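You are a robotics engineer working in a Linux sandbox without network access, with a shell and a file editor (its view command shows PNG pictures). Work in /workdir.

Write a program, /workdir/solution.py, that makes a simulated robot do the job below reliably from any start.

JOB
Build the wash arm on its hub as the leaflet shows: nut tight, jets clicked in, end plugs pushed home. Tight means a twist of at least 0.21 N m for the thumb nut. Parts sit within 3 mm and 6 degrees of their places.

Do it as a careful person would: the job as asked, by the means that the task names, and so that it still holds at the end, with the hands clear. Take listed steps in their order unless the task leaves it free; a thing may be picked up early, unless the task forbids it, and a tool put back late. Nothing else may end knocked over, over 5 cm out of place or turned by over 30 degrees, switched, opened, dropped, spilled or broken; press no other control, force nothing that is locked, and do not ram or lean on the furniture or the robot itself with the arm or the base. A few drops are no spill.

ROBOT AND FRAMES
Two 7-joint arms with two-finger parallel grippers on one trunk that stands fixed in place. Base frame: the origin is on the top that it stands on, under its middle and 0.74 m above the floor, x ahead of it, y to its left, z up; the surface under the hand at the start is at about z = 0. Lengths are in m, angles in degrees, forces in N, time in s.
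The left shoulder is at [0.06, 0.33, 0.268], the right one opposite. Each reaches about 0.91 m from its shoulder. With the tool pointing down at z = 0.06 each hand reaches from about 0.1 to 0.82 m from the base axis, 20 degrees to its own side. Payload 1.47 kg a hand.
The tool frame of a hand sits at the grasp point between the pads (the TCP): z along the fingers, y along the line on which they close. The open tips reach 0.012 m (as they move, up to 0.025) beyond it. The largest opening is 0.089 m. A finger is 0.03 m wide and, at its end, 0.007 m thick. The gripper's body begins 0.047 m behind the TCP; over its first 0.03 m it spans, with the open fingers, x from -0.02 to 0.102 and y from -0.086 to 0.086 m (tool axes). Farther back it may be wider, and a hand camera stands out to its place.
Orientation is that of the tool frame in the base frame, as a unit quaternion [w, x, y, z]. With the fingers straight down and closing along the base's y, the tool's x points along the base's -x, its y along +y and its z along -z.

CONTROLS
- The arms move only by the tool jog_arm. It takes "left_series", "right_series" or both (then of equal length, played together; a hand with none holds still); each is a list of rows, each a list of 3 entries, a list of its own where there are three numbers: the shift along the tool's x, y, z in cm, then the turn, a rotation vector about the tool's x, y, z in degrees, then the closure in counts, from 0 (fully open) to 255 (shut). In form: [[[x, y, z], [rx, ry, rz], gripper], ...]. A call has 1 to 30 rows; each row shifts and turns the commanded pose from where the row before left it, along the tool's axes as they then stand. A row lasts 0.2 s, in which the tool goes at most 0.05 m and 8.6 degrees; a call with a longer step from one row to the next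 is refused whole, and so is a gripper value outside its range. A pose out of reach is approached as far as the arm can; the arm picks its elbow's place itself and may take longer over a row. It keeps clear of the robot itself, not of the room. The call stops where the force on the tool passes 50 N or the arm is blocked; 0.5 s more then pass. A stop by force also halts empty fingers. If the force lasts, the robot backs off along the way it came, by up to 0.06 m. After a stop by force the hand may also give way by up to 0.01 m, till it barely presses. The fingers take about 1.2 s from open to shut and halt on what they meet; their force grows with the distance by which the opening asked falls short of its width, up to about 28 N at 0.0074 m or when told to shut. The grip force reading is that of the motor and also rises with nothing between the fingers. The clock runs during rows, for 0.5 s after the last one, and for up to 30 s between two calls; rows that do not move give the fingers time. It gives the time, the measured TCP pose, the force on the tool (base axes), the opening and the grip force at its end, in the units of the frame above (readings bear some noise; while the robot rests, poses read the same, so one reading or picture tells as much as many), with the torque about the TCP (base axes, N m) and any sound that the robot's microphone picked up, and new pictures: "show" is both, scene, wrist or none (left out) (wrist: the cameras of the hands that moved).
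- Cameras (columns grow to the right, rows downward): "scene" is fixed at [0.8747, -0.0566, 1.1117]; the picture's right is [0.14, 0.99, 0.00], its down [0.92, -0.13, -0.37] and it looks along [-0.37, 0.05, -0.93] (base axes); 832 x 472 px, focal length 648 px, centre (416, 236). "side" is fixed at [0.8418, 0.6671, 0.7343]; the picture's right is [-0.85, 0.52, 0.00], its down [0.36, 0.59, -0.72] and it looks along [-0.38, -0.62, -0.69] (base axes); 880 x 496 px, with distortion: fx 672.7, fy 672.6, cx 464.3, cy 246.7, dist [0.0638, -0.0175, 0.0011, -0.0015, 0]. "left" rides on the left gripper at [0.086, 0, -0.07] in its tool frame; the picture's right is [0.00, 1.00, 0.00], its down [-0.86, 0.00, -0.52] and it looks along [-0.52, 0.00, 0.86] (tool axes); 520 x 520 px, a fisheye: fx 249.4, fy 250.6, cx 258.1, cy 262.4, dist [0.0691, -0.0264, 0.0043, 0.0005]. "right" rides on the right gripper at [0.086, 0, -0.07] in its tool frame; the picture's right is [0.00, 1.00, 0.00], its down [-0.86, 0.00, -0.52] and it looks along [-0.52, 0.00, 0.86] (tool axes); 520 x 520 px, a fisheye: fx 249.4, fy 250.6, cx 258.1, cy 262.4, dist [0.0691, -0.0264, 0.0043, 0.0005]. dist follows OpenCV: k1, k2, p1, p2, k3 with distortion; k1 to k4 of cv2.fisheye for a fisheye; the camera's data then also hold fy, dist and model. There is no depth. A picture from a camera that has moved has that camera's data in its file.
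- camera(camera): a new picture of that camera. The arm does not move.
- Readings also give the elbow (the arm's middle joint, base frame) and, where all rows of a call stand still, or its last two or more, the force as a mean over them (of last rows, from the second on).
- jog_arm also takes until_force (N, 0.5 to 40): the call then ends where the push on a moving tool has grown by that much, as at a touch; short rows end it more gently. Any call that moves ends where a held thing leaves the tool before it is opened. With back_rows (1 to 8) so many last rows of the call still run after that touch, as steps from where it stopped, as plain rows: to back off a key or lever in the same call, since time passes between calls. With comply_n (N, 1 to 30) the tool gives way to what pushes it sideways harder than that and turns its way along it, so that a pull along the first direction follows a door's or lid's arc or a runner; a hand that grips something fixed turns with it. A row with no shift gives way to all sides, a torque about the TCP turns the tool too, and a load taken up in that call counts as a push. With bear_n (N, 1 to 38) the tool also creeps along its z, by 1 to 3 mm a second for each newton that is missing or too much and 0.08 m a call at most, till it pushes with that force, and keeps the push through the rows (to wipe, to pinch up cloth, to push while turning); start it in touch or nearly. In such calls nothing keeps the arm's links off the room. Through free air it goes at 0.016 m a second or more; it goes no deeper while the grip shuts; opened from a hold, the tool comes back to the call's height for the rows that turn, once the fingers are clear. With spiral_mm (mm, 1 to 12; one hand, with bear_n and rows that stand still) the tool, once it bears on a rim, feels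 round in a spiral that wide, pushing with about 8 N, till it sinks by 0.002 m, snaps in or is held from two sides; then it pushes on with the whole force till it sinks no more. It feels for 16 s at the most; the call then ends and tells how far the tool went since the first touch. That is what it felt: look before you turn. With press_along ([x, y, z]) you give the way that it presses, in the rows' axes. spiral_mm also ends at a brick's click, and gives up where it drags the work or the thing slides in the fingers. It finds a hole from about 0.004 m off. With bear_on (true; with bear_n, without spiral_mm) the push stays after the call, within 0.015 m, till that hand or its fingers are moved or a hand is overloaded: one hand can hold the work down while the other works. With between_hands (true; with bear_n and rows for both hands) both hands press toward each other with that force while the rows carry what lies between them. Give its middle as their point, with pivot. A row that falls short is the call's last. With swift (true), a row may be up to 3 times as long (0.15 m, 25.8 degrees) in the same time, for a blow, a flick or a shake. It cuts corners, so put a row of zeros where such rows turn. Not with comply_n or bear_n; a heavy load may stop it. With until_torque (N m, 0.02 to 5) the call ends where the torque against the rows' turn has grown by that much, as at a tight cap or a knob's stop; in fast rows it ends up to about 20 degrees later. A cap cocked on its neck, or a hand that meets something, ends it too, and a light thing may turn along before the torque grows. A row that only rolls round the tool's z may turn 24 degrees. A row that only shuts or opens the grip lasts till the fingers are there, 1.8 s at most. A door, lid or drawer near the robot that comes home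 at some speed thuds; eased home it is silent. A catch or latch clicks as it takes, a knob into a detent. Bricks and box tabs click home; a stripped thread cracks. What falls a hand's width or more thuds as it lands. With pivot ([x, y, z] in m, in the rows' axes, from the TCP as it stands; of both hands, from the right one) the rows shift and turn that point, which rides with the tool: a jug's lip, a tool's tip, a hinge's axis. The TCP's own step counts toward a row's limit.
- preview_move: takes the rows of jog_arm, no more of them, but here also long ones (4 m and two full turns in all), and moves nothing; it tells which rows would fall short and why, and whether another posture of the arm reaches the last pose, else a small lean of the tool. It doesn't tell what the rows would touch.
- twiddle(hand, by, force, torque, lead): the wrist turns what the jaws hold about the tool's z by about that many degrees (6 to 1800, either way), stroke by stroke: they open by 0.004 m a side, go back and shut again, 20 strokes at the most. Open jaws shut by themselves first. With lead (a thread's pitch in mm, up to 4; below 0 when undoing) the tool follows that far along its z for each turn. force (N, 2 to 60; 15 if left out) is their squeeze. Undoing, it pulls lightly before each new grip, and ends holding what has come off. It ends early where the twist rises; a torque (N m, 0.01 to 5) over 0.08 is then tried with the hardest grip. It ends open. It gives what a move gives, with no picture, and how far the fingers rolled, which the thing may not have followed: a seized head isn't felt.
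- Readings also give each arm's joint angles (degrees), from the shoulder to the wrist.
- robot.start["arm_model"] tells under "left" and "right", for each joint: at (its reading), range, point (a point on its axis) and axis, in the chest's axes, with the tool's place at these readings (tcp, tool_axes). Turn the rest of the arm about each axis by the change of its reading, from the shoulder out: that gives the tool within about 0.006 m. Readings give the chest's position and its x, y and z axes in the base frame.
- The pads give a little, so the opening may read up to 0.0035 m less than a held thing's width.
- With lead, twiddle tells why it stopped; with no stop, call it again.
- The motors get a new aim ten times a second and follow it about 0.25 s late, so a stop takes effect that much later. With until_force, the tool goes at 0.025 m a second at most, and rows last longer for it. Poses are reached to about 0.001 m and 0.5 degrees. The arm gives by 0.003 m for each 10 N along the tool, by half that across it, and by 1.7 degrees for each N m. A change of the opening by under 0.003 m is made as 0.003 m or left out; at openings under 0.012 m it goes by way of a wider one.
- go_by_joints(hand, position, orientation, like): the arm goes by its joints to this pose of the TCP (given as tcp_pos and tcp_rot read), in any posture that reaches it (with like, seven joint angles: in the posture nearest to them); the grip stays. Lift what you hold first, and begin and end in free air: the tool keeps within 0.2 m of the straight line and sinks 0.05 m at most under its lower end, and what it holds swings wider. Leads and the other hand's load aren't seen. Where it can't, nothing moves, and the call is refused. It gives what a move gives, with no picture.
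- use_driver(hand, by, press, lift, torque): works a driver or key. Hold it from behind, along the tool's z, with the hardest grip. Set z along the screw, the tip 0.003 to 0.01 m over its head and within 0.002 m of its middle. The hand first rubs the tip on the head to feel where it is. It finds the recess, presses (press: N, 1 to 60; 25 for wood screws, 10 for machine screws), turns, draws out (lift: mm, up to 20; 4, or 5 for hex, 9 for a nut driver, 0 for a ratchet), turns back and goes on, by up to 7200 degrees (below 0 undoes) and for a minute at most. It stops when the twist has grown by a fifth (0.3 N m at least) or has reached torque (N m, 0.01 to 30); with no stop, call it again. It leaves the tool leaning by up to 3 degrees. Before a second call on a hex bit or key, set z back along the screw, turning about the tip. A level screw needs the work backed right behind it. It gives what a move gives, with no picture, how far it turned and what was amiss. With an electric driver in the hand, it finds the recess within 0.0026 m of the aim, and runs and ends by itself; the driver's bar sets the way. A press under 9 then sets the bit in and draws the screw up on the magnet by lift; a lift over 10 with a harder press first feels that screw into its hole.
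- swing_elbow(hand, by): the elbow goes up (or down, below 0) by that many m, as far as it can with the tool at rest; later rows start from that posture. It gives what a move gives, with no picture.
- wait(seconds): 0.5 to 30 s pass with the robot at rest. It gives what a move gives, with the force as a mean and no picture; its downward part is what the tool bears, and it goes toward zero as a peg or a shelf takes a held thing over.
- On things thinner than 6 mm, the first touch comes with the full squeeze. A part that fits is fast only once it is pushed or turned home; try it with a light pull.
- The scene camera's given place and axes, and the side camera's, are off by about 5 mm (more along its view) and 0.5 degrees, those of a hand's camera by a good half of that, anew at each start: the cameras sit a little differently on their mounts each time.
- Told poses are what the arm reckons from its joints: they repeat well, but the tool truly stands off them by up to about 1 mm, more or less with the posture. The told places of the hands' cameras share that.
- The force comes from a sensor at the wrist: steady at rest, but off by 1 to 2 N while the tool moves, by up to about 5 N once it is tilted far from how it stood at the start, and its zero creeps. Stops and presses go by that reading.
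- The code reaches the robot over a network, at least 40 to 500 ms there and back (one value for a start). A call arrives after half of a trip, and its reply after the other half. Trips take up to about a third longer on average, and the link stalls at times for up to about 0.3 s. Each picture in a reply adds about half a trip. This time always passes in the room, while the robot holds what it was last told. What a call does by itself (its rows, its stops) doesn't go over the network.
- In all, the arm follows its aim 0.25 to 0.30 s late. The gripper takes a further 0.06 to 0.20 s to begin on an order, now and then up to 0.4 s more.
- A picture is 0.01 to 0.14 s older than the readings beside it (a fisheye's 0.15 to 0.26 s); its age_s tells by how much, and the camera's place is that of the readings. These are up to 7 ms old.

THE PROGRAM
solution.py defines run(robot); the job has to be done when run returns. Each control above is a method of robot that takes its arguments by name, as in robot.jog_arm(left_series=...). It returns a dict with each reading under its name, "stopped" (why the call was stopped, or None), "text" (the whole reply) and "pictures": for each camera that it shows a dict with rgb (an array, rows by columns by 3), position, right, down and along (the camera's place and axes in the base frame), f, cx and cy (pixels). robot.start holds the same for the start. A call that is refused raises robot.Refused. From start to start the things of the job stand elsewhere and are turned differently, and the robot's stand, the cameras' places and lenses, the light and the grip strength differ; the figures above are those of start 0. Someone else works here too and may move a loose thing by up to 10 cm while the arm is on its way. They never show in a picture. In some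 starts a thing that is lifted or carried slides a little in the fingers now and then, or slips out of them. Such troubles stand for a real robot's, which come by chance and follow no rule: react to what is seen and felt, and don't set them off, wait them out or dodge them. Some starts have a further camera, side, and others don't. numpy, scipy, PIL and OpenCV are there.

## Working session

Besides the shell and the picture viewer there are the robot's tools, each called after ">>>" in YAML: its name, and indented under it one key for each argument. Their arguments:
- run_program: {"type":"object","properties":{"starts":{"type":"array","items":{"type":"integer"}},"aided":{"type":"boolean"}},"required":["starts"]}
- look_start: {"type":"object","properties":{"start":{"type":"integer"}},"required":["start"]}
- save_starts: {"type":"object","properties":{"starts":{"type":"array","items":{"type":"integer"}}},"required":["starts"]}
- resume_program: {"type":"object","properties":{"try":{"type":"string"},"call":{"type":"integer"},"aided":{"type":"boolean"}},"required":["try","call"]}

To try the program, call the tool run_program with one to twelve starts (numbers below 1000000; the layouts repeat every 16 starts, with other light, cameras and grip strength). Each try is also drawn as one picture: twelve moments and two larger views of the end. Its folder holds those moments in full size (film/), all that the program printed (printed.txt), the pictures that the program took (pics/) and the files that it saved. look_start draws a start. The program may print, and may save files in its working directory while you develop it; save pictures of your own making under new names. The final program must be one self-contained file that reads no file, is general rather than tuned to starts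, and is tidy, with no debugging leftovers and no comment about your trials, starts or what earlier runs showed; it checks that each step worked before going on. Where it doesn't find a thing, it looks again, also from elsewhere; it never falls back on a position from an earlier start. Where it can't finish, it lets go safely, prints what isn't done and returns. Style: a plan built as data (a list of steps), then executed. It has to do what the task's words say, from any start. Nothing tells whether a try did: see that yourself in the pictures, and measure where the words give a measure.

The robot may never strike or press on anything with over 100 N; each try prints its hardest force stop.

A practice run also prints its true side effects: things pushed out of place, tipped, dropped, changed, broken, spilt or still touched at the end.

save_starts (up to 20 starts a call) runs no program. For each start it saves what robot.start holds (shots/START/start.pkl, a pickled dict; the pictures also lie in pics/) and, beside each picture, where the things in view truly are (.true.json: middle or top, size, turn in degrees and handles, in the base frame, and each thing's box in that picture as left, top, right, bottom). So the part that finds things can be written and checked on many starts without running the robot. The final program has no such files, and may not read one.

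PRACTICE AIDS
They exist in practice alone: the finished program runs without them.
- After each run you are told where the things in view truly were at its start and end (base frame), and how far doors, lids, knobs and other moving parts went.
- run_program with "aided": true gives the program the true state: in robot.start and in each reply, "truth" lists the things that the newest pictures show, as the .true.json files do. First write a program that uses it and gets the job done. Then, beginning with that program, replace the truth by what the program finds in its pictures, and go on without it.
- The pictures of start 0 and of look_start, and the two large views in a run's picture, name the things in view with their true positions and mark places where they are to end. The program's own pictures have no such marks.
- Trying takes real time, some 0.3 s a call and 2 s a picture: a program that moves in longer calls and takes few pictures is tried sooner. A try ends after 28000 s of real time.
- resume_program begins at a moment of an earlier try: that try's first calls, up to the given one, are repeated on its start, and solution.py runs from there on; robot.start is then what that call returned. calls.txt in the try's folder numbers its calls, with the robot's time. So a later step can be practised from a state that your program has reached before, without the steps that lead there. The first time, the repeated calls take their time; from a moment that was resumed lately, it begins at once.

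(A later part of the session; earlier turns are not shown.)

```bash
cd /workdir && cat src/85_skills.py src/90_plan.py
```

```text
# ---------------------------------------------------------------- handling the parts

NUT_TORQUE, NUT_LEAD = 0.33, 1.25


def close_on(hand, name):
    """Goes to the end of the hand's route and shuts the fingers on what is there."""
    if hand.feel(hand.route.tool, 4) > 3 * MM:
        raise Setback(f"the fingers met something on their way to the {name}")
    hand.open_to(0)
    if hand.opening < 5 * MM:
        raise Setback(f"the fingers missed the {name}")


def take(bench, part, plan):
    """Picks a loose part up by the route that plan gives, and gives the hand."""
    hand = approach(bench, plan, lambda hand, views: sight_part(bench, part, views))
    hand.taking_route = hand.route
    close_on(hand, part.kind)
    held = inverse(hand.pose) @ tidied(part)
    bench.things.remove(part)
    hand.load = part.at(moved(held, -held[1, 3] * Y))
    leave(hand)
    return hand


def release(hand):
    """Lets go, draws back, and gives the views from there and from the route's lookout."""
    lookout = hand.route.lookout
    hand.open_to(max(hand.route.opening, hand.opening + 4 * MM))
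    close = hand.look(drawn_back(hand))
    leave(hand)
    return [close, hand.look(lookout)]


def lay_down(bench, route):
    hand = start_on(bench, route)
    hand.settle(route.hover)
    hand.feel(moved(route.tool, -3 * MM * Z), 3)
    part = carried(hand.pose, hand.load)[0]
    bench.things.append(part)
    sight_part(bench, part, release(hand))


def pass_over(bench, giver):
    """Passes a part that is held by its lower end to the other hand, which takes its top; gives that hand."""
    taker, width = bench.other(giver), load_width(giver.load)
    for hand in (giver, taker):
        start_on(bench, plan_meeting(bench, hand, hand.load, width))
        hand.move(hand.route.hover)
        hand.settle(hand.route.tool)
    taker.feel(giver.pose @ shift(giver.load.place[0], 0, 2 * tip_reach(width) + 3.5 * MM) @ turn(X, 180), 4)
    taker.open_to(0)
    if abs(taker.opening - width) > 4 * MM:
        raise Setback(f"the other hand missed the {giver.load.kind}")
    taker.load, taker.taking_route = carried(inverse(taker.pose) @ giver.pose, giver.load)[0], None
    giver.open_to(giver.route.opening)
    for hand in (giver, taker):
        leave(hand)
    return taker


def regrip(bench, part, near):
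    """Lays an awkward part on a free spot: more handily if it can be held squarely, else as it comes."""
    def doubt(route):
        return bench.failures(route) + (not is_fair(route)) / 2 if route else np.inf

    squarely = part.kind != "arm" and doubt(plan_regrip(bench, part, near)) <= doubt(plan_pinch(bench, part, near))
    hand = take(bench, part, partial(plan_regrip if squarely else plan_pinch, bench, part, near))
    bench.failed_routes.append(hand.taking_route)
    lay_down(bench, (plan_laying if squarely else plan_setting_aside)(bench, hand, hand.load, near))


def swing(bench, degrees):
    hand = approach(bench, lambda: plan_swing(bench, degrees), lambda hand, views: sight_hub(bench, views))
    close_on(hand, "boss")
    hand.move(turned(hand.aim, Z, degrees))
    bench.hub = bench.swung(degrees).hub
    hand.open_to(hand.route.opening)
    leave(hand)


def swing_until(bench, feasible):
    """Turns the wash arm on its hub by the least angle that makes something feasible; False if none does."""
    if ARM not in bench.short:
        return False
    works = lru_cache(None)(lambda degrees: bool(feasible(bench.swung(degrees))))
    for margin, degrees in product((10, 0), sorted(range(-180, 181, 10), key=abs)[1:]):
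        if all(works((degrees + error) % 360) for error in (0, -margin, margin)) and swings_freely(bench, degrees):
            strokes = 1 if plan_swing(bench, 1.1 * degrees) else 2
            for _ in range(strokes):
                swing(bench, degrees / strokes)
            return True
    return False


def covers(bench, part):
    """Whether the wash arm hangs nearer over a part than it has to."""
    along, across, _ = np.abs(apply(inverse(bench.hub.pose), part.place))
    return overhang(bench.seated(ARM), [part]) > 0.25 and across < 2 * along


def fetch(bench, seat):
    """Takes a part for the seat so that it can be seated, and gives the hand."""
    seen_closely = []
    for care in (1, 1, 1, 1, 0.6, 0.6, 0, 0):
        parts = sorted(bench.known(seat.kind) or seek(bench, seat.kind), key=lambda part: -tilt(tidied(part)))
        handy = [part for part in parts if lies_handily(bench, part)]
        for part in handy:
            if can_fetch(bench, part, seat, care):
                hand = take(bench, part, lambda: plan_fetch(bench, part, seat))
                if abs(hand.opening - hand.taking_route.width) > 4 * MM:
                    raise Setback(f"the {part.kind} sits askew in the fingers")
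                hand.load.pose = pointed(hand.load.pose, unit(hand.load.pose[:3, 2] * (1, 0, 1)))
                return hand
        if parts[0] not in seen_closely:
            seen_closely.append(parts[0])
            sight_part(bench, parts[0], views_of(bench, parts[0].place, max(0.07, parts[0].shape.radius)))
        elif seat in (ARM, NUT) and tilt(parts[0].pose) > 135 and plan_by_collar(bench, parts[0]):
            hand = pass_over(bench, take(bench, parts[0], lambda: plan_by_collar(bench, parts[0])))
            if plan_seating(bench, hand, hand.load, seat):
                return hand
            lay_down(bench, plan_setting_aside(bench, hand, hand.load, BETWEEN_HANDS))
        elif handy:
            if not swing_until(bench, lambda swung: is_fair(plan_fetch(swung, handy[0], seat), care)):
                regrip(bench, handy[0], BETWEEN_HANDS)
        elif not (covers(bench, parts[0]) and swing_until(bench, lambda swung: not covers(swung, parts[0]))):
            regrip(bench, parts[0], BETWEEN_HANDS if seat in PLUG_SEATS else parts[0].place)
    raise Setback(f"the {seat.kind} cannot be taken the right way")


def next_try(offsets, misses):
    """Of the offsets from where the mouth was seen, the index of the likeliest one after these misses."""
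    chances = np.exp(-length(offsets) / (1.0 * MM))
    for miss in misses:
        chances *= 1 - 0.98 * np.exp(-(length(offsets - miss) / (0.9 * MM)) ** 2)
    return chances.argmax()


def entry_to(bench, hand, seat):
    """The tool pose at which the held part meets the mouth of its seat."""
    held = hand.pose @ hand.load.pose
    goal = min(seat_poses(bench, seat), key=lambda pose: apart(pose, held)[1])
    return goal @ shift(z=seat.mouth - seat.loose) @ inverse(hand.load.pose)


def lower_in(bench, hand, seat):
    """Lowers the held part into its seat as far as it goes lightly.

    Where it meets the rim, it is lifted and tried close by. At a shallow seat the first try is
    on the rim on purpose, so that sinking in can be told from the play of the parts.
    """
    def probe(reach, force):
        hand.feel(moved(entry, -(rim + reach) * Z), force)
        return seen[2] - hand.pose[2, 3] - rim

    sink, play = seat.mouth - seat.loose, 0.5 * MM + 0.02 * abs(seat.pose[0, 3])
    misses, seen, touch = [], np.zeros(3), None
    for _ in range(18):
        entry = entry_to(bench, hand, seat)
        misses, seen = misses * int(length(level(origin(entry) - seen)) < 1.5 * MM), origin(entry)
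        offsets = (hand.snapped(seen + grid(4 * MM, 0.5 * MM)) - seen) * (1, 1, 0)
        on_purpose, rim = (seat.rim, 0.0) if touch is None else (False, seen[2] - touch)
        misses.append(bench.hub.pose[:3, :3] @ seat.rim if on_purpose else offsets[next_try(offsets, misses)])
        entry = moved(entry, misses[-1])
        hand.move(moved(entry, max(3 * MM, hand.aim[2, 3] - seen[2]) * Z))
        depth = probe(12 * MM, 3) if on_purpose else probe(5 * MM, 8)
        if depth > 2 * MM and not on_purpose:
            depth = probe(sink + 6 * MM, 10)
        if depth > sink + 4 * MM:
            raise Lost(f"the {seat.name} meets nothing at its place")
        if depth > max(sink / 2, sink - 6 * MM) and not on_purpose:
            bench.short[seat] = seat.loose
            return
        touch, surprise = hand.pose[2, 3] if seat.rim else None, rim + depth - play
        sight_seat(bench, seat, hand.look(moved(entry, (5 * MM - min(surprise, 0)) * Z)))
        if MM < abs(surprise) < 10 * MM:
            hand.load.pose = moved(hand.load.pose, surprise * hand.load.pose[:3, 2])
        sight_load(hand, felt=True)
    raise Setback(f"the {seat.name} does not go in")


def feed_in(bench, hand, seat):
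    """Feels the held plug into the tube and pushes it on until it holds."""
    for aside, up in ((0, 0), (0, 0), (3, 1), (-3, -1)):
        entry, outward = entry_to(bench, hand, seat), bench.seated(seat).pose[:3, 2]
        hand.move(moved(entry, (5 * outward + aside * np.cross(Z, outward) + up * Z) * MM))
        hand.tare()
        hand.jog([hand.aim] * 10, may_stop=True, bear_n=16, spiral_mm=4, press_along=(-outward @ hand.aim[:3, :3]).tolist())
        depth = (origin(entry) - origin(hand.pose)) @ outward
        ease_off([hand])
        if depth > 5 * MM:
            bench.short[seat] = max(seat.loose, seat.mouth - depth)
            return
        sight_seat(bench, seat, hand.look(moved(entry, 0.012 * outward)))
        sight_load(hand)
    raise Setback(f"the {seat.name} does not go in")


def seat_part(bench, hand, seat):
    """Brings the held part to its seat and leaves it there; gives the views on drawing back.

    For a plug the other hand holds the wash arm still meanwhile.
    """
    def plan():
        return plan_seating(bench, hand, hand.load, seat, 2 * MM)

    def refresh(hand, views):
        sight_hub(bench, views)
        sight_seat(bench, seat, views[-1])
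        sight_load(hand)

    helper = None
    if seat in PLUG_SEATS:
        start_on(bench, plan())
        helper = approach(bench, lambda: plan_steadying(bench, seat, hand.route), lambda hand, views: sight_hub(bench, views))
        close_on(helper, "wash arm")
    approach(bench, plan, refresh)
    (feed_in if helper else lower_in)(bench, hand, seat)
    if seat is ARM:
        place_hub(bench, carried(hand.pose, hand.load)[0])
    views = release(hand)
    if helper:
        helper.open_to(helper.route.opening)
        leave(helper)
    sight_hub(bench, views)
    return views


def fit_part(bench, seat):
    """Fetches a part, sets it in its seat and makes sure that it sits there."""
    confirm(bench, seat, [] if seat in bench.short else seat_part(bench, fetch(bench, seat), seat))


def tighten(bench, seat):
    """Runs the nut down and twists it tight; if it binds before it is down, it is run back for a new start."""
    def refresh(hand, views):
        sight_hub(bench, views)
        sight_seat(bench, seat, views[-1])

    def comes_tight(degrees):
        reply = hand.call("twiddle", may_stop=True, hand=hand.side, by=degrees, force=25, torque=NUT_TORQUE,
                          lead=float(np.copysign(NUT_LEAD, degrees)))
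        run_down = np.copysign(reply["fingers rolled"], degrees) / 360 * NUT_LEAD * MM
        bench.short[seat] = np.clip(bench.short[seat] - run_down, 0.1 * MM, seat.loose)
        return "torque asked" in (reply["stopped"] or "")

    hand = approach(bench, lambda: plan_from_above(bench, bench.seated(seat).place - 3 * MM * Z, NUT_WIDTH, seat), refresh)
    if hand.feel(hand.route.tool, 4) > 3 * MM:
        raise Setback("the fingers met something on their way to the nut")
    tight = any(comes_tight(1080) for _ in range(4))
    if tight and bench.short[seat] > 2.5 * MM:
        comes_tight(-round((seat.loose - bench.short[seat]) / (NUT_LEAD * MM) * 360) - 180)
        raise Setback("the nut binds before it is down")
    confirm(bench, seat, release(hand))
    if not tight:
        raise Setback("the nut does not come tight")
    bench.short[seat] = 0.0


def click_in(bench, seat):
    """Presses a jet down with the shut fingers, leaning toward the hub so that the hub does not tip."""
    hand = approach(bench, lambda: plan_from_above(bench, bench.seated(seat).place + 13 * MM * Z, 0),
                    lambda hand, views: sight_hub(bench, views))
    hand.tare()
    if not 2 * MM < hand.feel(moved(hand.route.tool, -12 * MM * Z), 4) < 18 * MM:
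        leave(hand)
        confirm(bench, seat, [])
        raise Setback(f"the fingers did not meet the {seat.name}")
    if not press(hand, unit(1.8 * level(bench.hub.place - bench.seated(seat).place) - Z), 0.018):
        raise Setback(f"the {seat.name} gave way without a click")
    bench.short[seat] = 0.0


def touch_end(bench, seat, plan):
    """Sets a hand's shut fingers against the plug in a seat, and gives the hand."""
    hand = approach(bench, plan, lambda hand, views: sight_hub(bench, views))
    hand.tare()
    hand.feel(moved(hand.route.tool, -7 * MM * bench.seated(seat).pose[:3, 2]), 2.5)
    return hand


def push_plugs_home(bench, *seats):
    """Squeezes the wash arm lengthwise between both hands, one on each plug."""
    for care in (1, 0):
        if is_fair(plan_both_pushes(bench), care) or swing_until(bench, lambda swung: is_fair(plan_both_pushes(swung), care)):
            break
    first = touch_end(bench, seats[0], lambda: plan_both_pushes(bench))
    touch_end(bench, seats[1], lambda: plan_end_push(bench, bench.other(first), seats[1]))
    if not squeeze(*bench.hands, sum(map(bench.short.get, seats)) + 0.03):
        look_along(bench)
        raise Setback("the push met no firm stop")
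    bench.short.update(dict.fromkeys(seats, 0.0))


def look_along(bench):
    """Looks along the wash arm for every part that can be seen on it."""
    for hand in bench.hands:
        leave(hand)
    for side in (0, 1):
        views = views_of(bench, bench.seated(JET_SEATS[2 + side]).place, 0.15)
        sight_hub(bench, views)
        for seat in [NUT] + (JET_SEATS + PLUG_SEATS)[side::2]:
            confirm(bench, seat, views)


def inspect(bench):
    look_along(bench)
    if any(map(bench.short.get, PLUG_SEATS)):
        raise Setback("an end plug still stands out")


def let_go(bench):
    """Frees both hands from whatever they are at, and lays down what they hold."""
    for hand in bench.hands:
        if hand.route:
            bench.failed_routes.append(hand.route)
            if not hand.load:
                hand.open_to(hand.route.opening)
    for hand in bench.hands:
        leave(hand)
    for hand in bench.hands:
        if hand.load:
            lay_down(bench, plan_setting_aside(bench, hand, hand.load, origin(hand.pose)) or hand.taking_route)


# ---------------------------------------------------------------- the plan

@dataclass(eq=False)
class Step:
    """One step of the job; it is done while its seats are filled and, if it says so, home."""
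    name: str
    action: callable
    seats: tuple = ()
    home: bool = False

    def holds_on(self, bench):
        return all(seat in bench.short and not (self.home and bench.short[seat]) for seat in self.seats)


PLAN = [
    Step("check the hand cameras", get_ready),
    Step("find the hub and the parts", survey),
    *(Step(f"fit the {seat.name}", fit_part, (seat,)) for seat in (RING, ARM, SPACER, NUT)),
    Step("tighten the thumb nut", tighten, (NUT,), home=True),
    *(Step(f"fit the {seat.name}", fit_part, (seat,)) for seat in JET_SEATS),
    *(Step(f"click in the {seat.name}", click_in, (seat,), home=True) for seat in JET_SEATS),
    *(Step(f"fit the {seat.name}", fit_part, (seat,)) for seat in PLUG_SEATS),
    Step("push both end plugs home", push_plugs_home, tuple(PLUG_SEATS), home=True),
    Step("look the wash arm over", inspect),
    Step("draw the hands clear", park),
]
TRIES_PER_STEP = 8


def attempt(name, action, *arguments):
    """Carries an action out, and gives the setback that it met, if any."""
    try:
        action(*arguments)
    except Setback as setback:
        print(f"Could not {name}: {setback}.")
        return setback
    return None


def carry_out(bench, step, look_first):
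    if look_first and bench.hub:
        survey(bench)
    step.action(bench, *step.seats)
    for hand in bench.hands:
        leave(hand)


def run(robot):
    bench, finished, setbacks = Bench(robot), set(), Counter()
    lost = False
    while left := [step for step in PLAN if step not in finished or not step.holds_on(bench)]:
        step = left[0]
        if setbacks[step] == TRIES_PER_STEP:
            attempt("draw the hands clear", park, bench)
            print("Not done:", "; ".join(step.name for step in left[:-1]))
            return
        setback = attempt(step.name, carry_out, bench, step, lost)
        if setback:
            finished.discard(step)
            setbacks[step] += 1
            all(attempt("let go", let_go, bench) for _ in range(3))
        else:
            finished.add(step)
        lost = isinstance(setback, Lost) or setback and setbacks[step] % 3 == 0
    print("The wash arm is built.")
```

```bash
cd /workdir && cat src/60_hand.py; ls runs | tail -40; cat dev/log.py | head -80
```

```text
# ---------------------------------------------------------------- moving a hand

STIFFNESS = 2200.0
FIRM_PUSH = 36.0


class Setback(Exception):
    """Something did not go as planned; looking again and trying anew may mend it."""


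class Lost(Setback):
    """One of the large things is not where it was believed to be."""


class Refusal(Setback):
    """A move could not be made."""


class Hand:
    """One arm with its gripper and camera. Both hands share the newest readings, and where each kind of part was last seen.

    aim: the commanded pose; load: the part held, in the tool frame; route: the route that it is on.
    """

    def __init__(self, robot, readings, last_seen, side):
        self.robot, self.readings, self.last_seen, self.side = robot, readings, last_seen, side
        self.linkage = Linkage(robot.start, side)
        self.mount = NOMINAL_MOUNT
        self.closure = 0
        self.overviews = []
        self.picture = self.load = self.route = self.taking_route = None
        self.aim, self.idle_force = self.pose, self.force

    @property
    def pose(self):
        quaternion = np.roll(self.readings[self.side + "_tcp_rot"], -1)
        return frame(Rotation.from_quat(quaternion).as_matrix(), self.readings[self.side + "_tcp_pos"])

    @property
    def posture(self):
        return np.radians(self.readings[self.side + "_joint angles"])

    @property
    def force(self):
        return np.array(self.readings[self.side + "_force"])

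    @property
    def contact_force(self):
        return self.force - self.idle_force

    @property
    def opening(self):
        return self.readings[self.side + "_grip_width"]

    def call(self, control, end=None, may_stop=False, **arguments):
        try:
            reply = getattr(self.robot, control)(**arguments)
        except self.robot.Refused as refusal:
            raise Refusal(str(refusal)) from refusal
        self.readings.update(reply)
        self.aim = self.pose if reply["stopped"] or end is None else end
        if load := self.load:
            self.last_seen[load.kind] = apply(self.pose, load.place)
            if self.opening < 5 * MM or "left the tool" in (reply["stopped"] or ""):
                self.load = None
                raise Setback(f"the {load.kind} slipped out of the fingers")
        if reply["stopped"] and not may_stop:
            raise Setback(reply["stopped"])
        return reply

    def series(self, poses):
        """The argument of jog_arm that leads this hand through the poses."""
        steps = [inverse(start) @ end for start, end in zip([self.aim] + poses, poses)]
        turns = [Rotation.from_matrix(step[:3, :3]).as_rotvec(degrees=True) for step in steps]
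        return {self.side + "_series": [[(100 * origin(step)).tolist(), rotation.tolist(), self.closure]
                                        for step, rotation in zip(steps, turns)]}

    def jog(self, poses, **options):
        if len(poses) > 30:
            self.jog(poses[:-30])
        return self.call("jog_arm", poses[-1], **self.series(poses[-30:]), **options)

    def move(self, target, step=0.025, **options):
        return self.jog(between(self.aim, target, step, 8), **options)

    def trim(self):
        """In free air, brings the record of the commanded pose to within the arm's play of the true one."""
        play = np.repeat([0.55 * MM, 0.005], 3)
        self.aim = nudged(self.pose, np.clip(twist_between(self.pose, self.aim), -play, play))

    def settle(self, target):
        """Moves to a pose in free air, and corrects what the move left over."""
        for _ in range(3):
            self.move(target)
            self.trim()
            if all(apart(self.pose, target) < (1.3 * MM, 0.8)):
                return
        if any(apart(self.pose, target) > (3 * MM, 2)):
            raise Setback("the arm fell short of its pose")

    def snapped(self, places):
        """The nearest places that the tool can take: it moves by whole millimetres."""
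        return origin(self.pose) + np.round((places - origin(self.pose)) / MM) * MM

    def feel(self, target, force):
        """Moves gently toward the target until a push of that force, and gives how far it stays short."""
        self.move(target, max(4 * MM, apart(self.aim, target)[0] / 28), until_force=force, may_stop=True)
        return apart(self.pose, target)[0]

    def tare(self):
        """Notes the force reading at rest in free air."""
        self.jog([self.aim] * 2)
        self.idle_force = self.force

    def open_to(self, opening):
        self.load = None
        closure = int(np.clip(round(255 * (1 - opening / FULL_OPENING)), 0, 255))
        if closure != self.closure:
            self.closure = closure
            self.jog([self.aim])

    def go_by_joints(self, posture, halvings=3):
        """Goes to a posture; a move that is refused is tried again in halves."""
        pose = self.linkage.forward(posture[None])[0][0]
        try:
            self.call("go_by_joints", pose, hand=self.side, position=origin(pose).tolist(), like=np.degrees(posture).tolist(),
                      orientation=np.roll(Rotation.from_matrix(pose[:3, :3]).as_quat(), 1).tolist())
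        except Refusal:
            if not halvings:
                raise
            for waypoint in ((self.posture + posture) / 2, posture):
                self.go_by_joints(waypoint, halvings - 1)

    def look(self, target):
        """Moves to the target and gives the view from there, without the gripper and its load."""
        self.picture = self.jog(between(self.aim, target, 0.025, 8) + [target] * 2, show="wrist")["pictures"][self.side]
        self.trim()
        view = View(self.picture)
        axes = Rotation.from_matrix(view.pose[:3, :3] @ NOMINAL_MOUNT[:3, :3].T).as_matrix()
        tool = frame(axes, origin(self.pose))
        view.pose = tool @ self.mount
        view.mask(hull for thing in gripper(tool, self.opening)[:1] + carried(tool, self.load) for hull in thing.hulls())
        return view


def carried(tool, load):
    return [load.at(tool @ load.pose)] if load else []


def jog_together(hands, steps, rows=1, **options):
    """Shifts one hand or both by a short step each, and keeps them there for the other rows."""
    targets = [moved(hand.aim, step) for hand, step in zip(hands, steps)]
    for hand, target in zip(hands, targets):
        options.update(hand.series([target] * rows))
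    reply = hands[0].call("jog_arm", may_stop=True, **options)
    for hand, target in zip(hands, targets):
        hand.aim = hand.pose if reply["stopped"] else target
    return reply


def ease_off(hands):
    """Lets the hands yield until they hardly push any more."""
    for _ in range(8):
        if max(length(hand.contact_force) for hand in hands) > 3:
            jog_together(hands, [hand.contact_force / STIFFNESS for hand in hands])
    for hand in hands:
        hand.aim = hand.pose


def press(hand, direction, stroke):
    """Raises a hand's push bit by bit; gives whether it met a snap or a firm stop within the stroke."""
    start, snapped, firm, travel = origin(hand.pose), False, 0, 0.0
    for _ in range(60):
        push = -hand.contact_force @ direction
        firm += push > FIRM_PUSH
        if snapped or firm == 2 or travel > stroke:
            break
        error = min(push + 6, FIRM_PUSH + 3) * direction + hand.contact_force
        snapped = "snap" in jog_together([hand], [unit(error) * min(length(error) / STIFFNESS, 3.5 * MM)])["text"]
        before, travel = travel, (origin(hand.pose) - start) @ direction
        firm *= travel - before < 0.7 * MM
    hand.jog([hand.pose], may_stop=True)
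    return snapped or firm == 2


def squeeze(left, right, stroke):
    """Presses the hands toward each other, evenly and bit by bit; gives whether both met a firm stop within the stroke.

    The arms bend aside under load, which would cock what is pushed, so each hand is led back to the line.
    """
    def places():
        return np.array([origin(left.pose), origin(right.pose)])

    def pushes():
        return np.maximum([-left.contact_force, right.contact_force] @ along, 0)

    def close_in(force):
        before, bent = places(), np.array([left.contact_force, right.contact_force]) / STIFFNESS
        steps = np.cross(along, np.cross(start + bent - before, along)) + bent.mean(0) @ along * along
        jog_together([left, right], steps, 6, between_hands=True, bear_n=float(force),
                     pivot=((before[0] - before[1]) / 2 @ right.aim[:3, :3]).tolist())
        return (1, -1) @ (places() - before) @ along

    start, firm = places(), 0
    along = unit(start[1] - start[0])
    for _ in range(20):
        travel = close_in(min(pushes().mean() + 7, FIRM_PUSH + 1.5))
        stroke -= travel
        firm = (firm + (pushes().min() > FIRM_PUSH - 1.5)) * (travel < MM)
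        if firm == 2 or stroke < 0:
            break
    for share in (0.67, 0.33) if firm == 2 else ():
        close_in(share * FIRM_PUSH)
    ease_off([left, right])
    return firm == 2


036_start1200
036_start1201
036_start1204
036_start1205
036_start1206
036_start1209
036_start1213
036_start1215
036_start2003
036_start2008
037_start1201
037_start1204
037_start1205
037_start1206
037_start1209
037_start1210
037_start1211
037_start1215
038_start1204
038_start1205
038_start1206
038_start1210
038_start1211
038_start1215
038_start80
038_start83
038_start87
038_start93
039_start1204
039_start1205
039_start1210
039_start80
039_start83
039_start87
040_start1205
040_start1206
040_start1211
040_start83
040_start87
040_start93


# ======== development logging (not part of the final program)
import time as _t, pickle as _p, traceback as _tb
np.set_printoptions(precision=1, suppress=True, linewidth=200)
_K={'wash arm hub':'hub','wash arm':'arm','bearing ring':'ring','brass spacer':'spacer','thumb nut':'nut','red jet':'red jet','blue jet':'blue jet','end plug':'plug','green drying board':'board','yellow drying board':'rest','white serving board':'tray','wash arm leaflet':'leaflet'}
class _G: truth=[]; clock=0; calls=0; looks=[]; bench=None; f=open('log.txt','w'); t0=_t.time(); states={}; stop_after=None; limit=1e9
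class _Stop(Exception): pass
def L(*a): print(f'[{_G.calls} {_G.clock:.0f}s c{_t.process_time():.0f} r{_t.time()-_G.t0:.0f}]',*a,file=_G.f,flush=True)
def _err(th):
    T=[t for t in _G.truth if _K.get(t['name'])==th.kind]
    s=f'{th.kind} {th.place/MM} t{tilt(th.pose):.0f} h{heading(th.pose[:3,0 if th.kind not in SMALL_PARTS else 2]):.1f} s{th.score:.2f}'
    if not T: return s
    t=min(T,key=lambda t:length(np.array(t['centre'])-th.place)); e=(th.place-t['centre'])/MM
    return s+f' ERR{e[:2] if th.kind in TOPS else e} (t{t["tilt"]} y{t["yaw"]})'
def _th(t): return t and (t.kind,t.pose.copy(),t.score)
def _state(b): return dict(hub=_th(b.hub),things=[_th(t) for t in b.things],short={s.name:v for s,v in b.short.items()},mounts=[h.mount for h in b.hands],closures=[h.closure for h in b.hands],last_seen=dict(b.last_seen))
def _wrap(name,before=None,after=None,owner=None):
    f=getattr(owner,name) if owner else globals()[name]
    def g(*a,**k):
        if before: before(*a,**k)
        r=f(*a,**k)
        if after: after(r,*a,**k)
        return r
    setattr(owner,name,g) if owner else globals().__setitem__(name,g)
class _Robot:
    def __init__(s,r): s._r=r; s.start=r.start; s.Refused=r.Refused
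    def __getattr__(s,n):
        def f(**k):
            if _t.time()-_G.t0>_G.limit: raise _Stop()
            _G.calls+=1; r=getattr(s._r,n)(**k); _G.clock=r.get('clock',_G.clock)
            if r.get('truth') and r.get('pictures'): _G.truth=r['truth']
            x=' | '.join(l[:110] for l in r['text'].split('\n') if l.startswith(('heard','stopped','fingers')) )
            if r['stopped'] or x: L('    *',n,str(r['stopped'])[:70],x if not x.startswith('stopped') else '')
            return r
        return f
def _looked(v,h,target):
    d={k:x for k,x in h.picture.items() if k!='rgb'}
    _G.looks.append(dict(call=_G.calls,side=h.side,pic=d,sum=int(np.asarray(h.picture['rgb']).sum()),pose=v.pose,tool=v.pose@inverse(h.mount),opening=h.opening,load=_th(h.load),truth=_G.truth,state=_state(_G.bench)))
_wrap('look',after=_looked,owner=Hand)
_G.full=open('full.txt','w')
def _called(r,h,control,end=None,may_stop=False,**k):
    x=' | '.join(l[:260] for l in r['text'].split('\n') if l and not l.startswith(('left_','right_','left joints','right joints','clock','chest','picture','truth','truly')))
    _G.text=x
    print(_G.calls,h.side[0],control,{a:(len(v) if 'series' in a else v) for a,v in k.items() if a not in('hand','position','like','orientation')},origin(h.pose)/MM,'E',(origin(h.pose)-origin(h.aim if end is None else end))/MM,f'{apart(h.pose,h.aim)[1]:.1f}','F',h.force,'q',np.degrees(h.posture).round().astype(int),x,file=_G.full,flush=True)
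_wrap('call',after=_called,owner=Hand)
_wrap('__init__',after=lambda r,b,robot:setattr(_G,'bench',b),owner=Bench)
_wrap('feel',after=lambda r,h,t,f:L(f'   feel {f} short {r/MM:.1f} F{h.force}'),owner=Hand)
_wrap('calibrate_mount',after=lambda r,p:L('  mount',(origin(r[0])-origin(NOMINAL_MOUNT))/MM,f'{r[1]:.2f}'))
_wrap('survey',after=lambda r,b:[L('  ',_err(t)) for t in [b.hub]+b.things])
_wrap('start_on',before=lambda b,r:r and L(f'  route {r.hand.side} {origin(r.tool)/MM} z{r.tool[:3,2]} cam{heading(r.tool[:3,0]):.0f} w{r.width/MM:.0f} o{r.opening/MM:.0f} cost{r.cost:.1f} q{np.degrees(r.posture).round().astype(int)}'))
_wrap('sight_part',after=lambda r,b,p,v:L('   part',_err(p)))
_wrap('place_hub',after=lambda r,b,f:L('   hub',_err(f)))
_wrap('sight_load',after=lambda r,h,**k:L(f'   load {h.load.place/MM} ax{100*h.load.pose[:3,2]}',_err(carried(h.pose,h.load)[0])))
_wrap('take',after=lambda h,*a:L(f'   took w{h.opening/MM:.1f} (plan {h.taking_route.width/MM:.1f}) load {h.load.place/MM} ax{100*h.load.pose[:3,2]}'))
_wrap('next_try',after=lambda i,o,m:L(f'   try {len(m)} {o[i]/MM}'))
_wrap('squeeze',after=lambda r,*a:L('   squeezed',r))
_wrap('jog_together',after=lambda r,hs,*t,**k:L('    push',*[f'{origin(h.pose)/MM} F{h.force}' for h in hs]))
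_wrap('feed_in',after=lambda r,b,h,s:L(f'   inserted short {b.short[s]/MM:.1f}'))
_wrap('press',after=lambda r,*a:L('   pressed',r))
def _sits(r,b,seat,v): L('   sits',seat.name,r,_err(b.seated(seat)),f'{_G.rated.score:.2f} short {b.short[seat]/MM:.1f}')
_wrap('rated',after=lambda r,*a:setattr(_G,'rated',r))
_wrap('sits_in',after=_sits)
for _n in('regrip','swing_until','seek','find_work','pass_over','lay_down','let_go'): _wrap(_n,before=(lambda n:lambda *a:L('  >',n))(_n))
def _step(b,step,*a):
    if _G.stop_after and _G.stop_after in step.name: raise _Stop()
    L('STEP',step.name); _G.states[_G.calls]=(step.name,_state(b))
_wrap('carry_out',before=_step)
_init=Setback.__init__
def _sb(s,m): _init(s,m); L('SETBACK',m,'<',' < '.join(f.name for f in _tb.extract_stack()[-2:-12:-1] if f.name!='g'))
Setback.__init__=_sb
_run=run
def run(robot):
    try: _run(_Robot(robot))
    except _Stop: pass
    except Exception: L(_tb.format_exc()); print(_tb.format_exc()[-200:])
    import resource; L('END rss',resource.getrusage(0).ru_maxrss//1024); print(f'calls {_G.calls} clock {_G.clock:.0f} cpu {_t.process_time():.0f} real {_t.time()-_G.t0:.0f}')
    _p.dump(dict(looks=_G.looks,states=_G.states),open('looks.pkl','wb'))
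```

```bash
cd /workdir && grep -n -i "firm\|Could not" runs/037_start1204/log.txt runs/037_start1204/printed.txt runs/037_start1201/log.txt runs/037_start1201/printed.txt | head -20; ls runs/037_start1204
```

```text
runs/037_start1204/log.txt:462:[531 1249s c261 r1985] SETBACK the push met no firm stop < push_plugs_home < carry_out < attempt < run < run < <module> < _run_code < _run_module_as_main
runs/037_start1204/printed.txt:1:Could not push both end plugs home: the push met no firm stop.
runs/037_start1201/printed.txt:1:Could not fit the bearing ring: the ring slipped out of the fingers.
runs/037_start1201/printed.txt:2:Could not fit the inner jet on the second side: the blue jet slipped out of the fingers.
runs/037_start1201/printed.txt:3:Could not fit the middle jet on the first side: the fingers met something on their way to the blue jet.
runs/037_start1201/printed.txt:4:Could not fit the middle jet on the first side: the fingers met something on their way to the blue jet.
runs/037_start1201/printed.txt:5:Could not fit the outer jet on the second side: the red jet slipped out of the fingers.
calls.txt
film.png
full.txt
log.txt
looks.pkl
printed.txt
solution.py
```

```bash
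cd /workdir && sed -n 425,520p runs/037_start1204/log.txt | cut -c1-200; grep -n "^5[0-3][0-9] " runs/037_start1204/full.txt | sed -n 8,32p | cut -c1-330
```

```text
[501 1194s c259 r1897]     push [693.5 144.1  72.8] F[18.4 13.2 -1.4] [ 370.  -102.1   68. ] F[-21.4 -16.5  -2.1]
[502 1196s c259 r1902]     push [692.  145.2  73. ] F[25.6 17.3 -0.3] [ 371.5 -102.1   67.8] F[-24.2 -21.3  -2.9]
[503 1197s c259 r1907]     push [692.  144.2  74.3] F[31.9 22.6 -4.9] [ 373.1 -100.3   66. ] F[-23.8 -20.8  -3.6]
[504 1199s c259 r1912]     push [693.  142.5  73. ] F[31.4 24.4 -1.3] [372.6 -98.2  67.6] F[-27.5 -19.7  -0.8]
[505 1202s c259 r1917]     * jog_arm stopped in row 6 (right hand): the arm was blocked; the commanded pose 
[505 1202s c259 r1917]     push [693.5 143.2  71.9] F[ 1.6  0.9 -0.4] [372.9 -98.6  68.3] F[-0.2 -0.2 -0.1]
[506 1203s c259 r1921]     push [692.3 144.9  71.9] F[ 6.9  4.5 -2.1] [373.6 -99.2  68.9] F[-5.6 -5.  -2. ]
[507 1205s c259 r1924]     push [693.  144.2  73. ] F[12.5  9.1 -1.3] [373.9 -98.4  67.7] F[-12.4 -10.1  -1.3]
[508 1207s c259 r1927]     push [692.9 144.2  72.8] F[18.3 12.6 -1.4] [374.1 -98.2  68.1] F[-18.7 -15.3  -1.1]
[509 1209s c259 r1931]     push [692.6 144.4  73. ] F[23.4 16.9 -1.7] [374.4 -98.5  68.2] F[-24.  -19.2  -2. ]
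[510 1211s c259 r1934]     push [691.9 144.5  75.9] F[29.9 21.6  1. ] [374.2 -98.5  66.1] F[-27.3 -21.4   0.7]
[511 1212s c259 r1938]     push [692.2 143.8  72.4] F[30.9 24.8  0.1] [373.7 -98.6  69.4] F[-27.5 -20.3   0.4]
[512 1215s c259 r1942]     * jog_arm stopped in row 6 (right hand): the arm was blocked; the commanded pose 
[512 1215s c259 r1942]     push [693.6 143.6  72.5] F[ 2.5  1.5 -0.2] [373.1 -97.9  69.4] F[-1.4 -1.3  0.7]
[513 1216s c259 r1946]     push [692.4 145.   73.8] F[ 8.1  5.2 -1. ] [374.2 -98.7  68.5] F[-7.8 -6.5 -0.3]
[514 1218s c259 r1949]     push [693.1 144.7  73. ] F[13. 10.  0.] [374.1 -97.8  69. ] F[-14.2 -10.6   0.3]
[515 1220s c259 r1952]     push [692.9 144.6  73.9] F[18.2 13.5 -0.5] [374.2 -97.8  68.6] F[-20.9 -15.6   0.1]
[516 1222s c259 r1955]     push [692.7 144.9  73.2] F[24.2 18.1 -0.2] [374.4 -97.8  69.4] F[-25.  -19.6   0. ]
[517 1223s c259 r1957]     push [694.3 143.3  67.4] F[10.7 10.2 -2.2] [374.1 -97.5  75.3] F[-7.4 -3.5 -2.8]
[518 1224s c259 r1959]     push [695.6 141.5  67.3] F[ 2.8  5.2 -0.3] [373.5 -97.4  76.6] F[-4.  -0.6 -0.9]
[519 1224s c259 r1960]     push [696.1 141.   67.4] F[ 1.8  3.1 -0.3] [373.6 -97.4  77.1] F[-2.4  0.  -0.7]
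[520 1225s c259 r1962]     push [696.4 140.6  68.1] F[2.1 2.1 0.5] [373.1 -97.   77.5] F[ 0.   0.3 -0.4]
[520 1225s c259 r1962]    squeezed False
[522 1229s c259 r1966]   route left [574.   74.3 150. ] z[ 0. -0. -1.] cam0 w75 o89 cost0.2 q[32 16  1 96  0 68 34]
[528 1241s c259 r1976]    hub rotor [532.8  21.7  -0. ] t0 h35.3 s0.47
[528 1241s c259 r1976]    sits thumb nut True nut [532.8  21.7  88.5] t0 h0.0 s0.00 ERR[-1.2 -0.3  0.5] (t0 y74.0) 0.98 short 0.0
[528 1241s c259 r1976]    sits inner jet on the first side True blue jet [571.9  49.5  69. ] t0 h0.0 s0.00 ERR[-1.1 -0.5 -0. ] (t0 y127.0) 2.10 short 0.0
[528 1241s c259 r1976]    sits middle jet on the first side True blue jet [605.4  73.2  69. ] t0 h0.0 s0.00 ERR[-1.6 -0.8 -0. ] (t0 y143.0) 2.10 short 0.0
[528 1241s c260 r1976]    sits outer jet on the first side True red jet [638.8  96.9  69. ] t0 h0.0 s0.00 ERR[-1.2 -0.1 -0. ] (t0 y112.0) 2.14 short 0.0
[528 1241s c260 r1977]    sits first end plug True plug [668.2 117.7  55. ] t90 h35.3 s0.00 ERR[-0.8 -0.3 -0. ] (t1 y35.0) 0.19 short 2.0
[528 1241s c261 r1977]   route left [430.2 -29.8 150. ] z[ 0. -0. -1.] cam0 w75 o89 cost0.1 q[ 45  -5  -1 122   0  63  44]
[531 1249s c261 r1984]    hub rotor [533.4  22.3   0. ] t0 h35.3 s0.53
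[531 1249s c261 r1984]    sits thumb nut True nut [533.4  22.3  88.5] t0 h0.0 s0.00 ERR[-0.6  0.3  0.5] (t0 y74.0) 0.82 short 0.0
[531 1249s c261 r1984]    sits inner jet on the second side True blue jet [494.3  -5.4  69. ] t0 h0.0 s0.00 ERR[-0.7  0.6  0. ] (t0 y137.0) 2.24 short 0.0
[531 1249s c261 r1984]    sits middle jet on the second side True blue jet [460.8 -29.1  69. ] t0 h0.0 s0.00 ERR[-0.2 -0.1  0. ] (t0 y130.0) 2.05 short 0.0
[531 1249s c261 r1984]    sits outer jet on the second side True red jet [427.3 -52.8  69. ] t0 h0.0 s0.00 ERR[-0.7  0.2  0. ] (t0 y15.0) 1.95 short 0.0
[531 1249s c261 r1985]    sits second end plug True plug [398.  -73.6  55. ] t90 h-144.7 s0.00 ERR[-1.  -0.6  0. ] (t1 y-145.0) 0.15 short 2.0
[531 1249s c261 r1985] SETBACK the push met no firm stop < push_plugs_home < carry_out < attempt < run < run < <module> < _run_code < _run_module_as_main
[531 1249s c261 r1985]   > let_go
[531 1249s c261 r1985] STEP push both end plugs home
[531 1249s c262 r1985]   route left [699.5 140.   71.4] z[ 0. -0. -1.] cam35 w0 o0 cost1.0 q[17 32 -2 88  1 60 50]
[534 1255s c264 r1992]    hub rotor [534.2  21.7   0. ] t0 h35.5 s0.54
[535 1259s c264 r1996]    hub rotor [534.2  21.7   0. ] t0 h35.5 s0.55
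[538 1264s c265 r2001]     * jog_arm stopped in row 9 (left hand): the force on the tool changed by as much 
[538 1264s c265 r2001]    feel 2.5 short 4.6 F[ 0.9  0.8 -0.4]
[538 1264s c265 r2001]   route right [368.5 -96.5  71.4] z[ 0. -0. -1.] cam36 w0 o0 cost0.7 q[ 31 -23  -2 155  -1  48  -6]
[541 1268s c266 r2017]    hub rotor [533.2  22.2  -0. ] t0 h35.5 s0.65
[542 1272s c266 r2026]    hub rotor [533.6  21.4   0. ] t0 h35.4 s0.50
[545 1276s c267 r2038]     * jog_arm stopped in row 8 (right hand): the force on the tool changed by as muc 
[545 1276s c267 r2038]    feel 2.5 short 4.2 F[-0.3  0.3 -0.2]
[546 1278s c267 r2043]     push [697.5 139.6  73.9] F[ 6.3  4.2 -0.5] [371.  -94.9  69.5] F[-6.6 -5.2  0.2]
[547 1280s c267 r2048]     push [697.  139.8  73.8] F[10.6  7.   1.5] [371.4 -95.   69.3] F[-14.4 -11.1   3.3]
[548 1281s c267 r2052]     push [696.7 140.3  73.4] F[18.1 12.   0.8] [371.8 -95.3  69.9] F[-18.1 -14.3   1.7]
[549 1283s c267 r2057]     push [696.9 139.9  73.2] F[22.6 15.4  2.1] [371.7 -94.8  70.2] F[-24.6 -18.7   3.3]
[550 1285s c267 r2062]     push [696.  140.4  74.4] F[29.1 19.6  1.8] [371.9 -95.2  69.4] F[-28.1 -22.3   2.7]
[551 1287s c267 r2066]     push [696.8 139.8  72.9] F[30.1 22.   2.3] [371.6 -94.3  70.7] F[-29.4 -21.    2.9]
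[552 1289s c267 r2070]     push [698.9 137.   66.2] F[18.4 16.2  0. ] [370.1 -92.7  77.1] F[-20.7 -11.   -1.5]
[553 1290s c267 r2074]     push [698.7 137.4  67.4] F[ 9.8 10.2 -0.6] [370.1 -93.8  75.4] F[-9.4 -3.3 -1.7]
[554 1291s c267 r2076]     push [700.1 135.6  66.6] F[ 4.7  5.7 -0.4] [369.5 -93.8  77.2] F[-4.1 -0.4 -1.5]
[555 1292s c267 r2077]     push [700.6 135.   66.8] F[ 2.8  2.9 -0.5] [369.2 -93.5  77.6] F[-2.2 -0.7 -0.9]
[556 1293s c267 r2079]     push [700.9 135.2  65.7] F[0.7 0.8 0.1] [369.2 -93.4  78. ] F[-0.9 -0.4 -0.3]
[556 1293s c267 r2079]    squeezed True
[558 1297s c267 r2085] STEP look the wash arm over
[558 1297s c267 r2085]   route left [576.1  72.9 150. ] z[ 0. -0. -1.] cam0 w75 o89 cost0.2 q[32 17  1 95  0 68 34]
[565 1309s c267 r2095]    hub rotor [533.6  22.4  -0. ] t0 h34.3 s0.51
[565 1309s c267 r2095]    sits thumb nut True nut [533.6  22.4  88.5] t0 h0.0 s0.00 ERR[-0.4  0.4  0.5] (t0 y74.0) 0.89 short 0.0
[565 1309s c268 r2096]    sits inner jet on the first side True blue jet [573.3  49.5  69. ] t0 h0.0 s0.00 ERR[-0.7  0.5  0. ] (t0 y126.0) 2.10 short 0.0
[565 1309s c268 r2096]    sits middle jet on the first side True blue jet [607.1  72.6  69. ] t0 h0.0 s0.00 ERR[-0.9  0.6  0. ] (t0 y142.0) 2.09 short 0.0
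[565 1309s c268 r2096]    sits outer jet on the first side True red jet [641.   95.7  69. ] t0 h0.0 s0.00 ERR[-1.   0.7  0. ] (t0 y111.0) 2.15 short 0.0
[565 1309s c268 r2096]    sits first end plug True plug [669.1 114.8  55. ] t90 h34.3 s0.00 ERR[-0.9 -0.2  0. ] (t0 y34.0) 0.19 short 0.0
[565 1309s c269 r2097]   route left [430.1 -27.7 150. ] z[ 0. -0. -1.] cam0 w75 o89 cost0.1 q[ 45  -5  -1 122   0  63  44]
[568 1315s c269 r2103]    hub rotor [533.6  22.3  -0. ] t0 h34.2 s0.56
[568 1315s c269 r2103]    sits thumb nut True nut [533.6  22.3  88.5] t0 h0.0 s0.00 ERR[-0.4  0.3  0.5] (t0 y74.0) 0.83 short 0.0
[568 1315s c269 r2103]    sits inner jet on the second side True blue jet [493.9  -4.7  69. ] t0 h0.0 s0.00 ERR[-0.1  0.3  0. ] (t0 y136.0) 2.21 short 0.0
[568 1315s c269 r2103]    sits middle jet on the second side True blue jet [460.  -27.7  69. ] t0 h0.0 s0.00 ERR[0.  0.3 0. ] (t0 y129.0) 2.09 short 0.0
[568 1315s c269 r2103]    sits outer jet on the second side True red jet [426.1 -50.7  69. ] t0 h0.0 s0.00 ERR[0.1 0.3 0. ] (t0 y14.0) 1.95 short 0.0
[568 1315s c270 r2104]    sits second end plug True plug [398.  -69.8  55. ] t90 h-145.8 s0.00 ERR[1.  1.2 0. ] (t1 y-146.0) 0.15 short 0.0
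[568 1315s c270 r2104] STEP draw the hands clear
[571 1322s c270 r2108] END rss 215
507:507 l jog_arm {'between_hands': True, 'bear_n': 14.75025244075491, 'pivot': [0.20009024766036865, -0.0020354845339790213, -0.015831127373761928], 'left_series': 6, 'right_series': 6} [693.  144.2  73. ] E [0. 0. 0.] 0.0 F [12.5  9.1 -1.3] q [20 45 -4 77  0 55 56] stops so far: 1
508:508 l jog_arm {'between_hands': True, 'bear_n': 22.620792413213756, 'pivot': [0.19971883031934198, -0.0013162050414217742, -0.016957930892735514], 'left_series': 6, 'right_series': 6} [692.9 144.2  72.8] E [0. 0. 0.] 0.0 F [18.3 12.6 -1.4] q [20 45 -4 78  0 55 57] stops so far: 1
509:509 l jog_arm {'between_hands': True, 'bear_n': 30.069975760432776, 'pivot': [0.19956071859713131, -0.0013260113398484174, -0.016645833920929116], 'left_series': 6, 'right_series': 6} [692.6 144.4  73. ] E [0. 0. 0.] 0.0 F [23.4 16.9 -1.7] q [20 45 -4 78  0 54 57] stops so far: 1
510:510 l jog_arm {'between_hands': True, 'bear_n': 36.69103266944245, 'pivot': [0.19946738568386646, -0.001706040834656067, -0.016689037513114638], 'left_series': 6, 'right_series': 6} [691.9 144.5  75.9] E [0. 0. 0.] 0.0 F [29.9 21.6  1. ] q [21 44 -5 79 -1 54 58] stops so far: 1
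511:511 l jog_arm {'between_hands': True, 'bear_n': 37.5, 'pivot': [0.1991192550885794, -0.001897617211605504, -0.01917038867335375], 'left_series': 6, 'right_series': 6} [692.2 143.8  72.4] E [0. 0. 0.] 0.0 F [30.9 24.8  0.1] q [21 45 -5 79 -1 54 58] stops so far: 1
512:512 l jog_arm {'between_hands': True, 'bear_n': 37.5, 'pivot': [0.19950174063372333, -0.0014154713218254428, -0.015789376968445862], 'left_series': 6, 'right_series': 6} [693.6 143.6  72.5] E [0. 0. 0.] 0.0 F [ 2.5  1.5 -0.2] q [21 45 -4 79 -1 54 58] stops so far: 2 | stopped in row 6 (right hand): the arm was blocked; the c
513:513 l jog_arm {'between_hands': True, 'bear_n': 9.299168604531193, 'pivot': [0.19843470298227278, -0.0010923869777224185, -0.02975739980287452], 'left_series': 6, 'right_series': 6} [692.4 145.   73.8] E [0. 0. 0.] 0.0 F [ 8.1  5.2 -1. ] q [21 44 -5 80 -1 53 59] stops so far: 2
514:514 l jog_arm {'between_hands': True, 'bear_n': 16.769198325598957, 'pivot': [0.1980176808166514, -0.002661995865562805, -0.03080855176743192], 'left_series': 6, 'right_series': 6} [693.1 144.7  73. ] E [0. 0. 0.] 0.0 F [13. 10.  0.] q [21 44 -5 80 -1 53 59] stops so far: 2
515:515 l jog_arm {'between_hands': True, 'bear_n': 23.960078717502952, 'pivot': [0.19807174687967957, -0.0019416065727155005, -0.030160002519047806], 'left_series': 6, 'right_series': 6} [692.9 144.6  73.9] E [0. 0. 0.] 0.0 F [18.2 13.5 -0.5] q [22 44 -5 80 -1 52 60] stops so far: 2
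516:516 l jog_arm {'between_hands': True, 'bear_n': 31.269201549692664, 'pivot': [0.1978316539348127, -0.001991391653954814, -0.030782398553346847], 'left_series': 6, 'right_series': 6} [692.7 144.9  73.2] E [0. 0. 0.] 0.0 F [24.2 18.1 -0.2] q [22 44 -6 81 -1 52 60] stops so far: 2
517:517 l jog_arm {'left_series': 1, 'right_series': 1} [694.3 143.3  67.4] E [0. 0. 0.] 0.0 F [10.7 10.2 -2.2] q [21 45 -5 79 -1 53 59] stops so far: 2
518:518 l jog_arm {'left_series': 1, 'right_series': 1} [695.6 141.5  67.3] E [0. 0. 0.] 0.0 F [ 2.8  5.2 -0.3] q [21 46 -5 78 -1 54 59] stops so far: 2
519:519 l jog_arm {'left_series': 1, 'right_series': 1} [696.1 141.   67.4] E [0. 0. 0.] 0.0 F [ 1.8  3.1 -0.3] q [21 46 -5 78 -1 54 59] stops so far: 2
520:520 l jog_arm {'left_series': 1, 'right_series': 1} [696.4 140.6  68.1] E [0. 0. 0.] 0.0 F [2.1 2.1 0.5] q [21 46 -4 78 -1 54 58] stops so far: 2
521:521 l jog_arm {'left_series': 7} [732.9 167.7 140.3] E [-0.  -0.4 -0.3] 0.1 F [ 0.3  0.2 -0.3] q [17 49 -5 61  0 68 55] stops so far: 2
522:522 r jog_arm {'right_series': 7} [ 334.6 -125.8  141.4] E [-0.4 -0.2  0.1] 0.2 F [ 0.3  0.7 -0.4] q [ 32 -11   5 143   1  56  -1] stops so far: 2
523:523 r go_by_joints {} [ 526.8 -223.3  464.2] E [-0.  -0.6 -0. ] 0.3 F [-0.7 -0.6  0.9] q [ 26 -16   4 109 -44  72  -1] stops so far: 2
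524:524 r go_by_joints {} [ 393.3 -444.   870.3] E [-0.3 -0.1  0.6] 0.2 F [-1.4 -1.8  1.7] q [ 24 -20   0  75 -90  88   0] stops so far: 2
525:525 l jog_arm {'left_series': 1} [732.9 167.9 139.8] E [-0.  -0.2 -0.8] 0.1 F [ 0.2  0.1 -0.4] q [17 49 -5 61  0 68 55] stops so far: 2
526:526 l go_by_joints {} [524.8  25.1 230.3] E [0.8 0.8 0.3] 0.4 F [ 0.2  0.2 -0.4] q [31 16  3 96 -1 68 34] stops so far: 2
527:527 l jog_arm {'left_series': 3, 'show': 'wrist'} [523.5  24.  230.1] E [-0.5 -0.3  0.1] 0.4 F [ 0.1  0.3 -0.6] q [31 16  3 96 -1 68 34] stops so far: 2
528:528 l jog_arm {'left_series': 6, 'show': 'wrist'} [574.   74.5 179.7] E [ 0.   0.2 -0.3] 0.4 F [ 0.3  0.3 -0.6] q [26 22  1 96  0 62 26] stops so far: 2
529:529 l go_by_joints {} [381.2  20.3 230.3] E [1.  0.1 0.3] 0.4 F [ 0.7  0.4 -0.3] q [ 35  -5   8 122   1  63  43] stops so far: 2
530:530 l jog_arm {'left_series': 3, 'show': 'wrist'} [380.   20.5 230. ] E [-0.2  0.3  0. ] 0.4 F [ 0.3  0.3 -0.4] q [ 35  -5   8 122   1  63  43] stops so far: 2
531:531 l jog_arm {'left_series': 6, 'show': 'wrist'} [430.5 -29.6 179.8] E [ 0.3  0.2 -0.2] 0.2 F [ 0.   0.3 -0.4] q [ 36  12   9 111  -2  58  45] stops so far: 2
```

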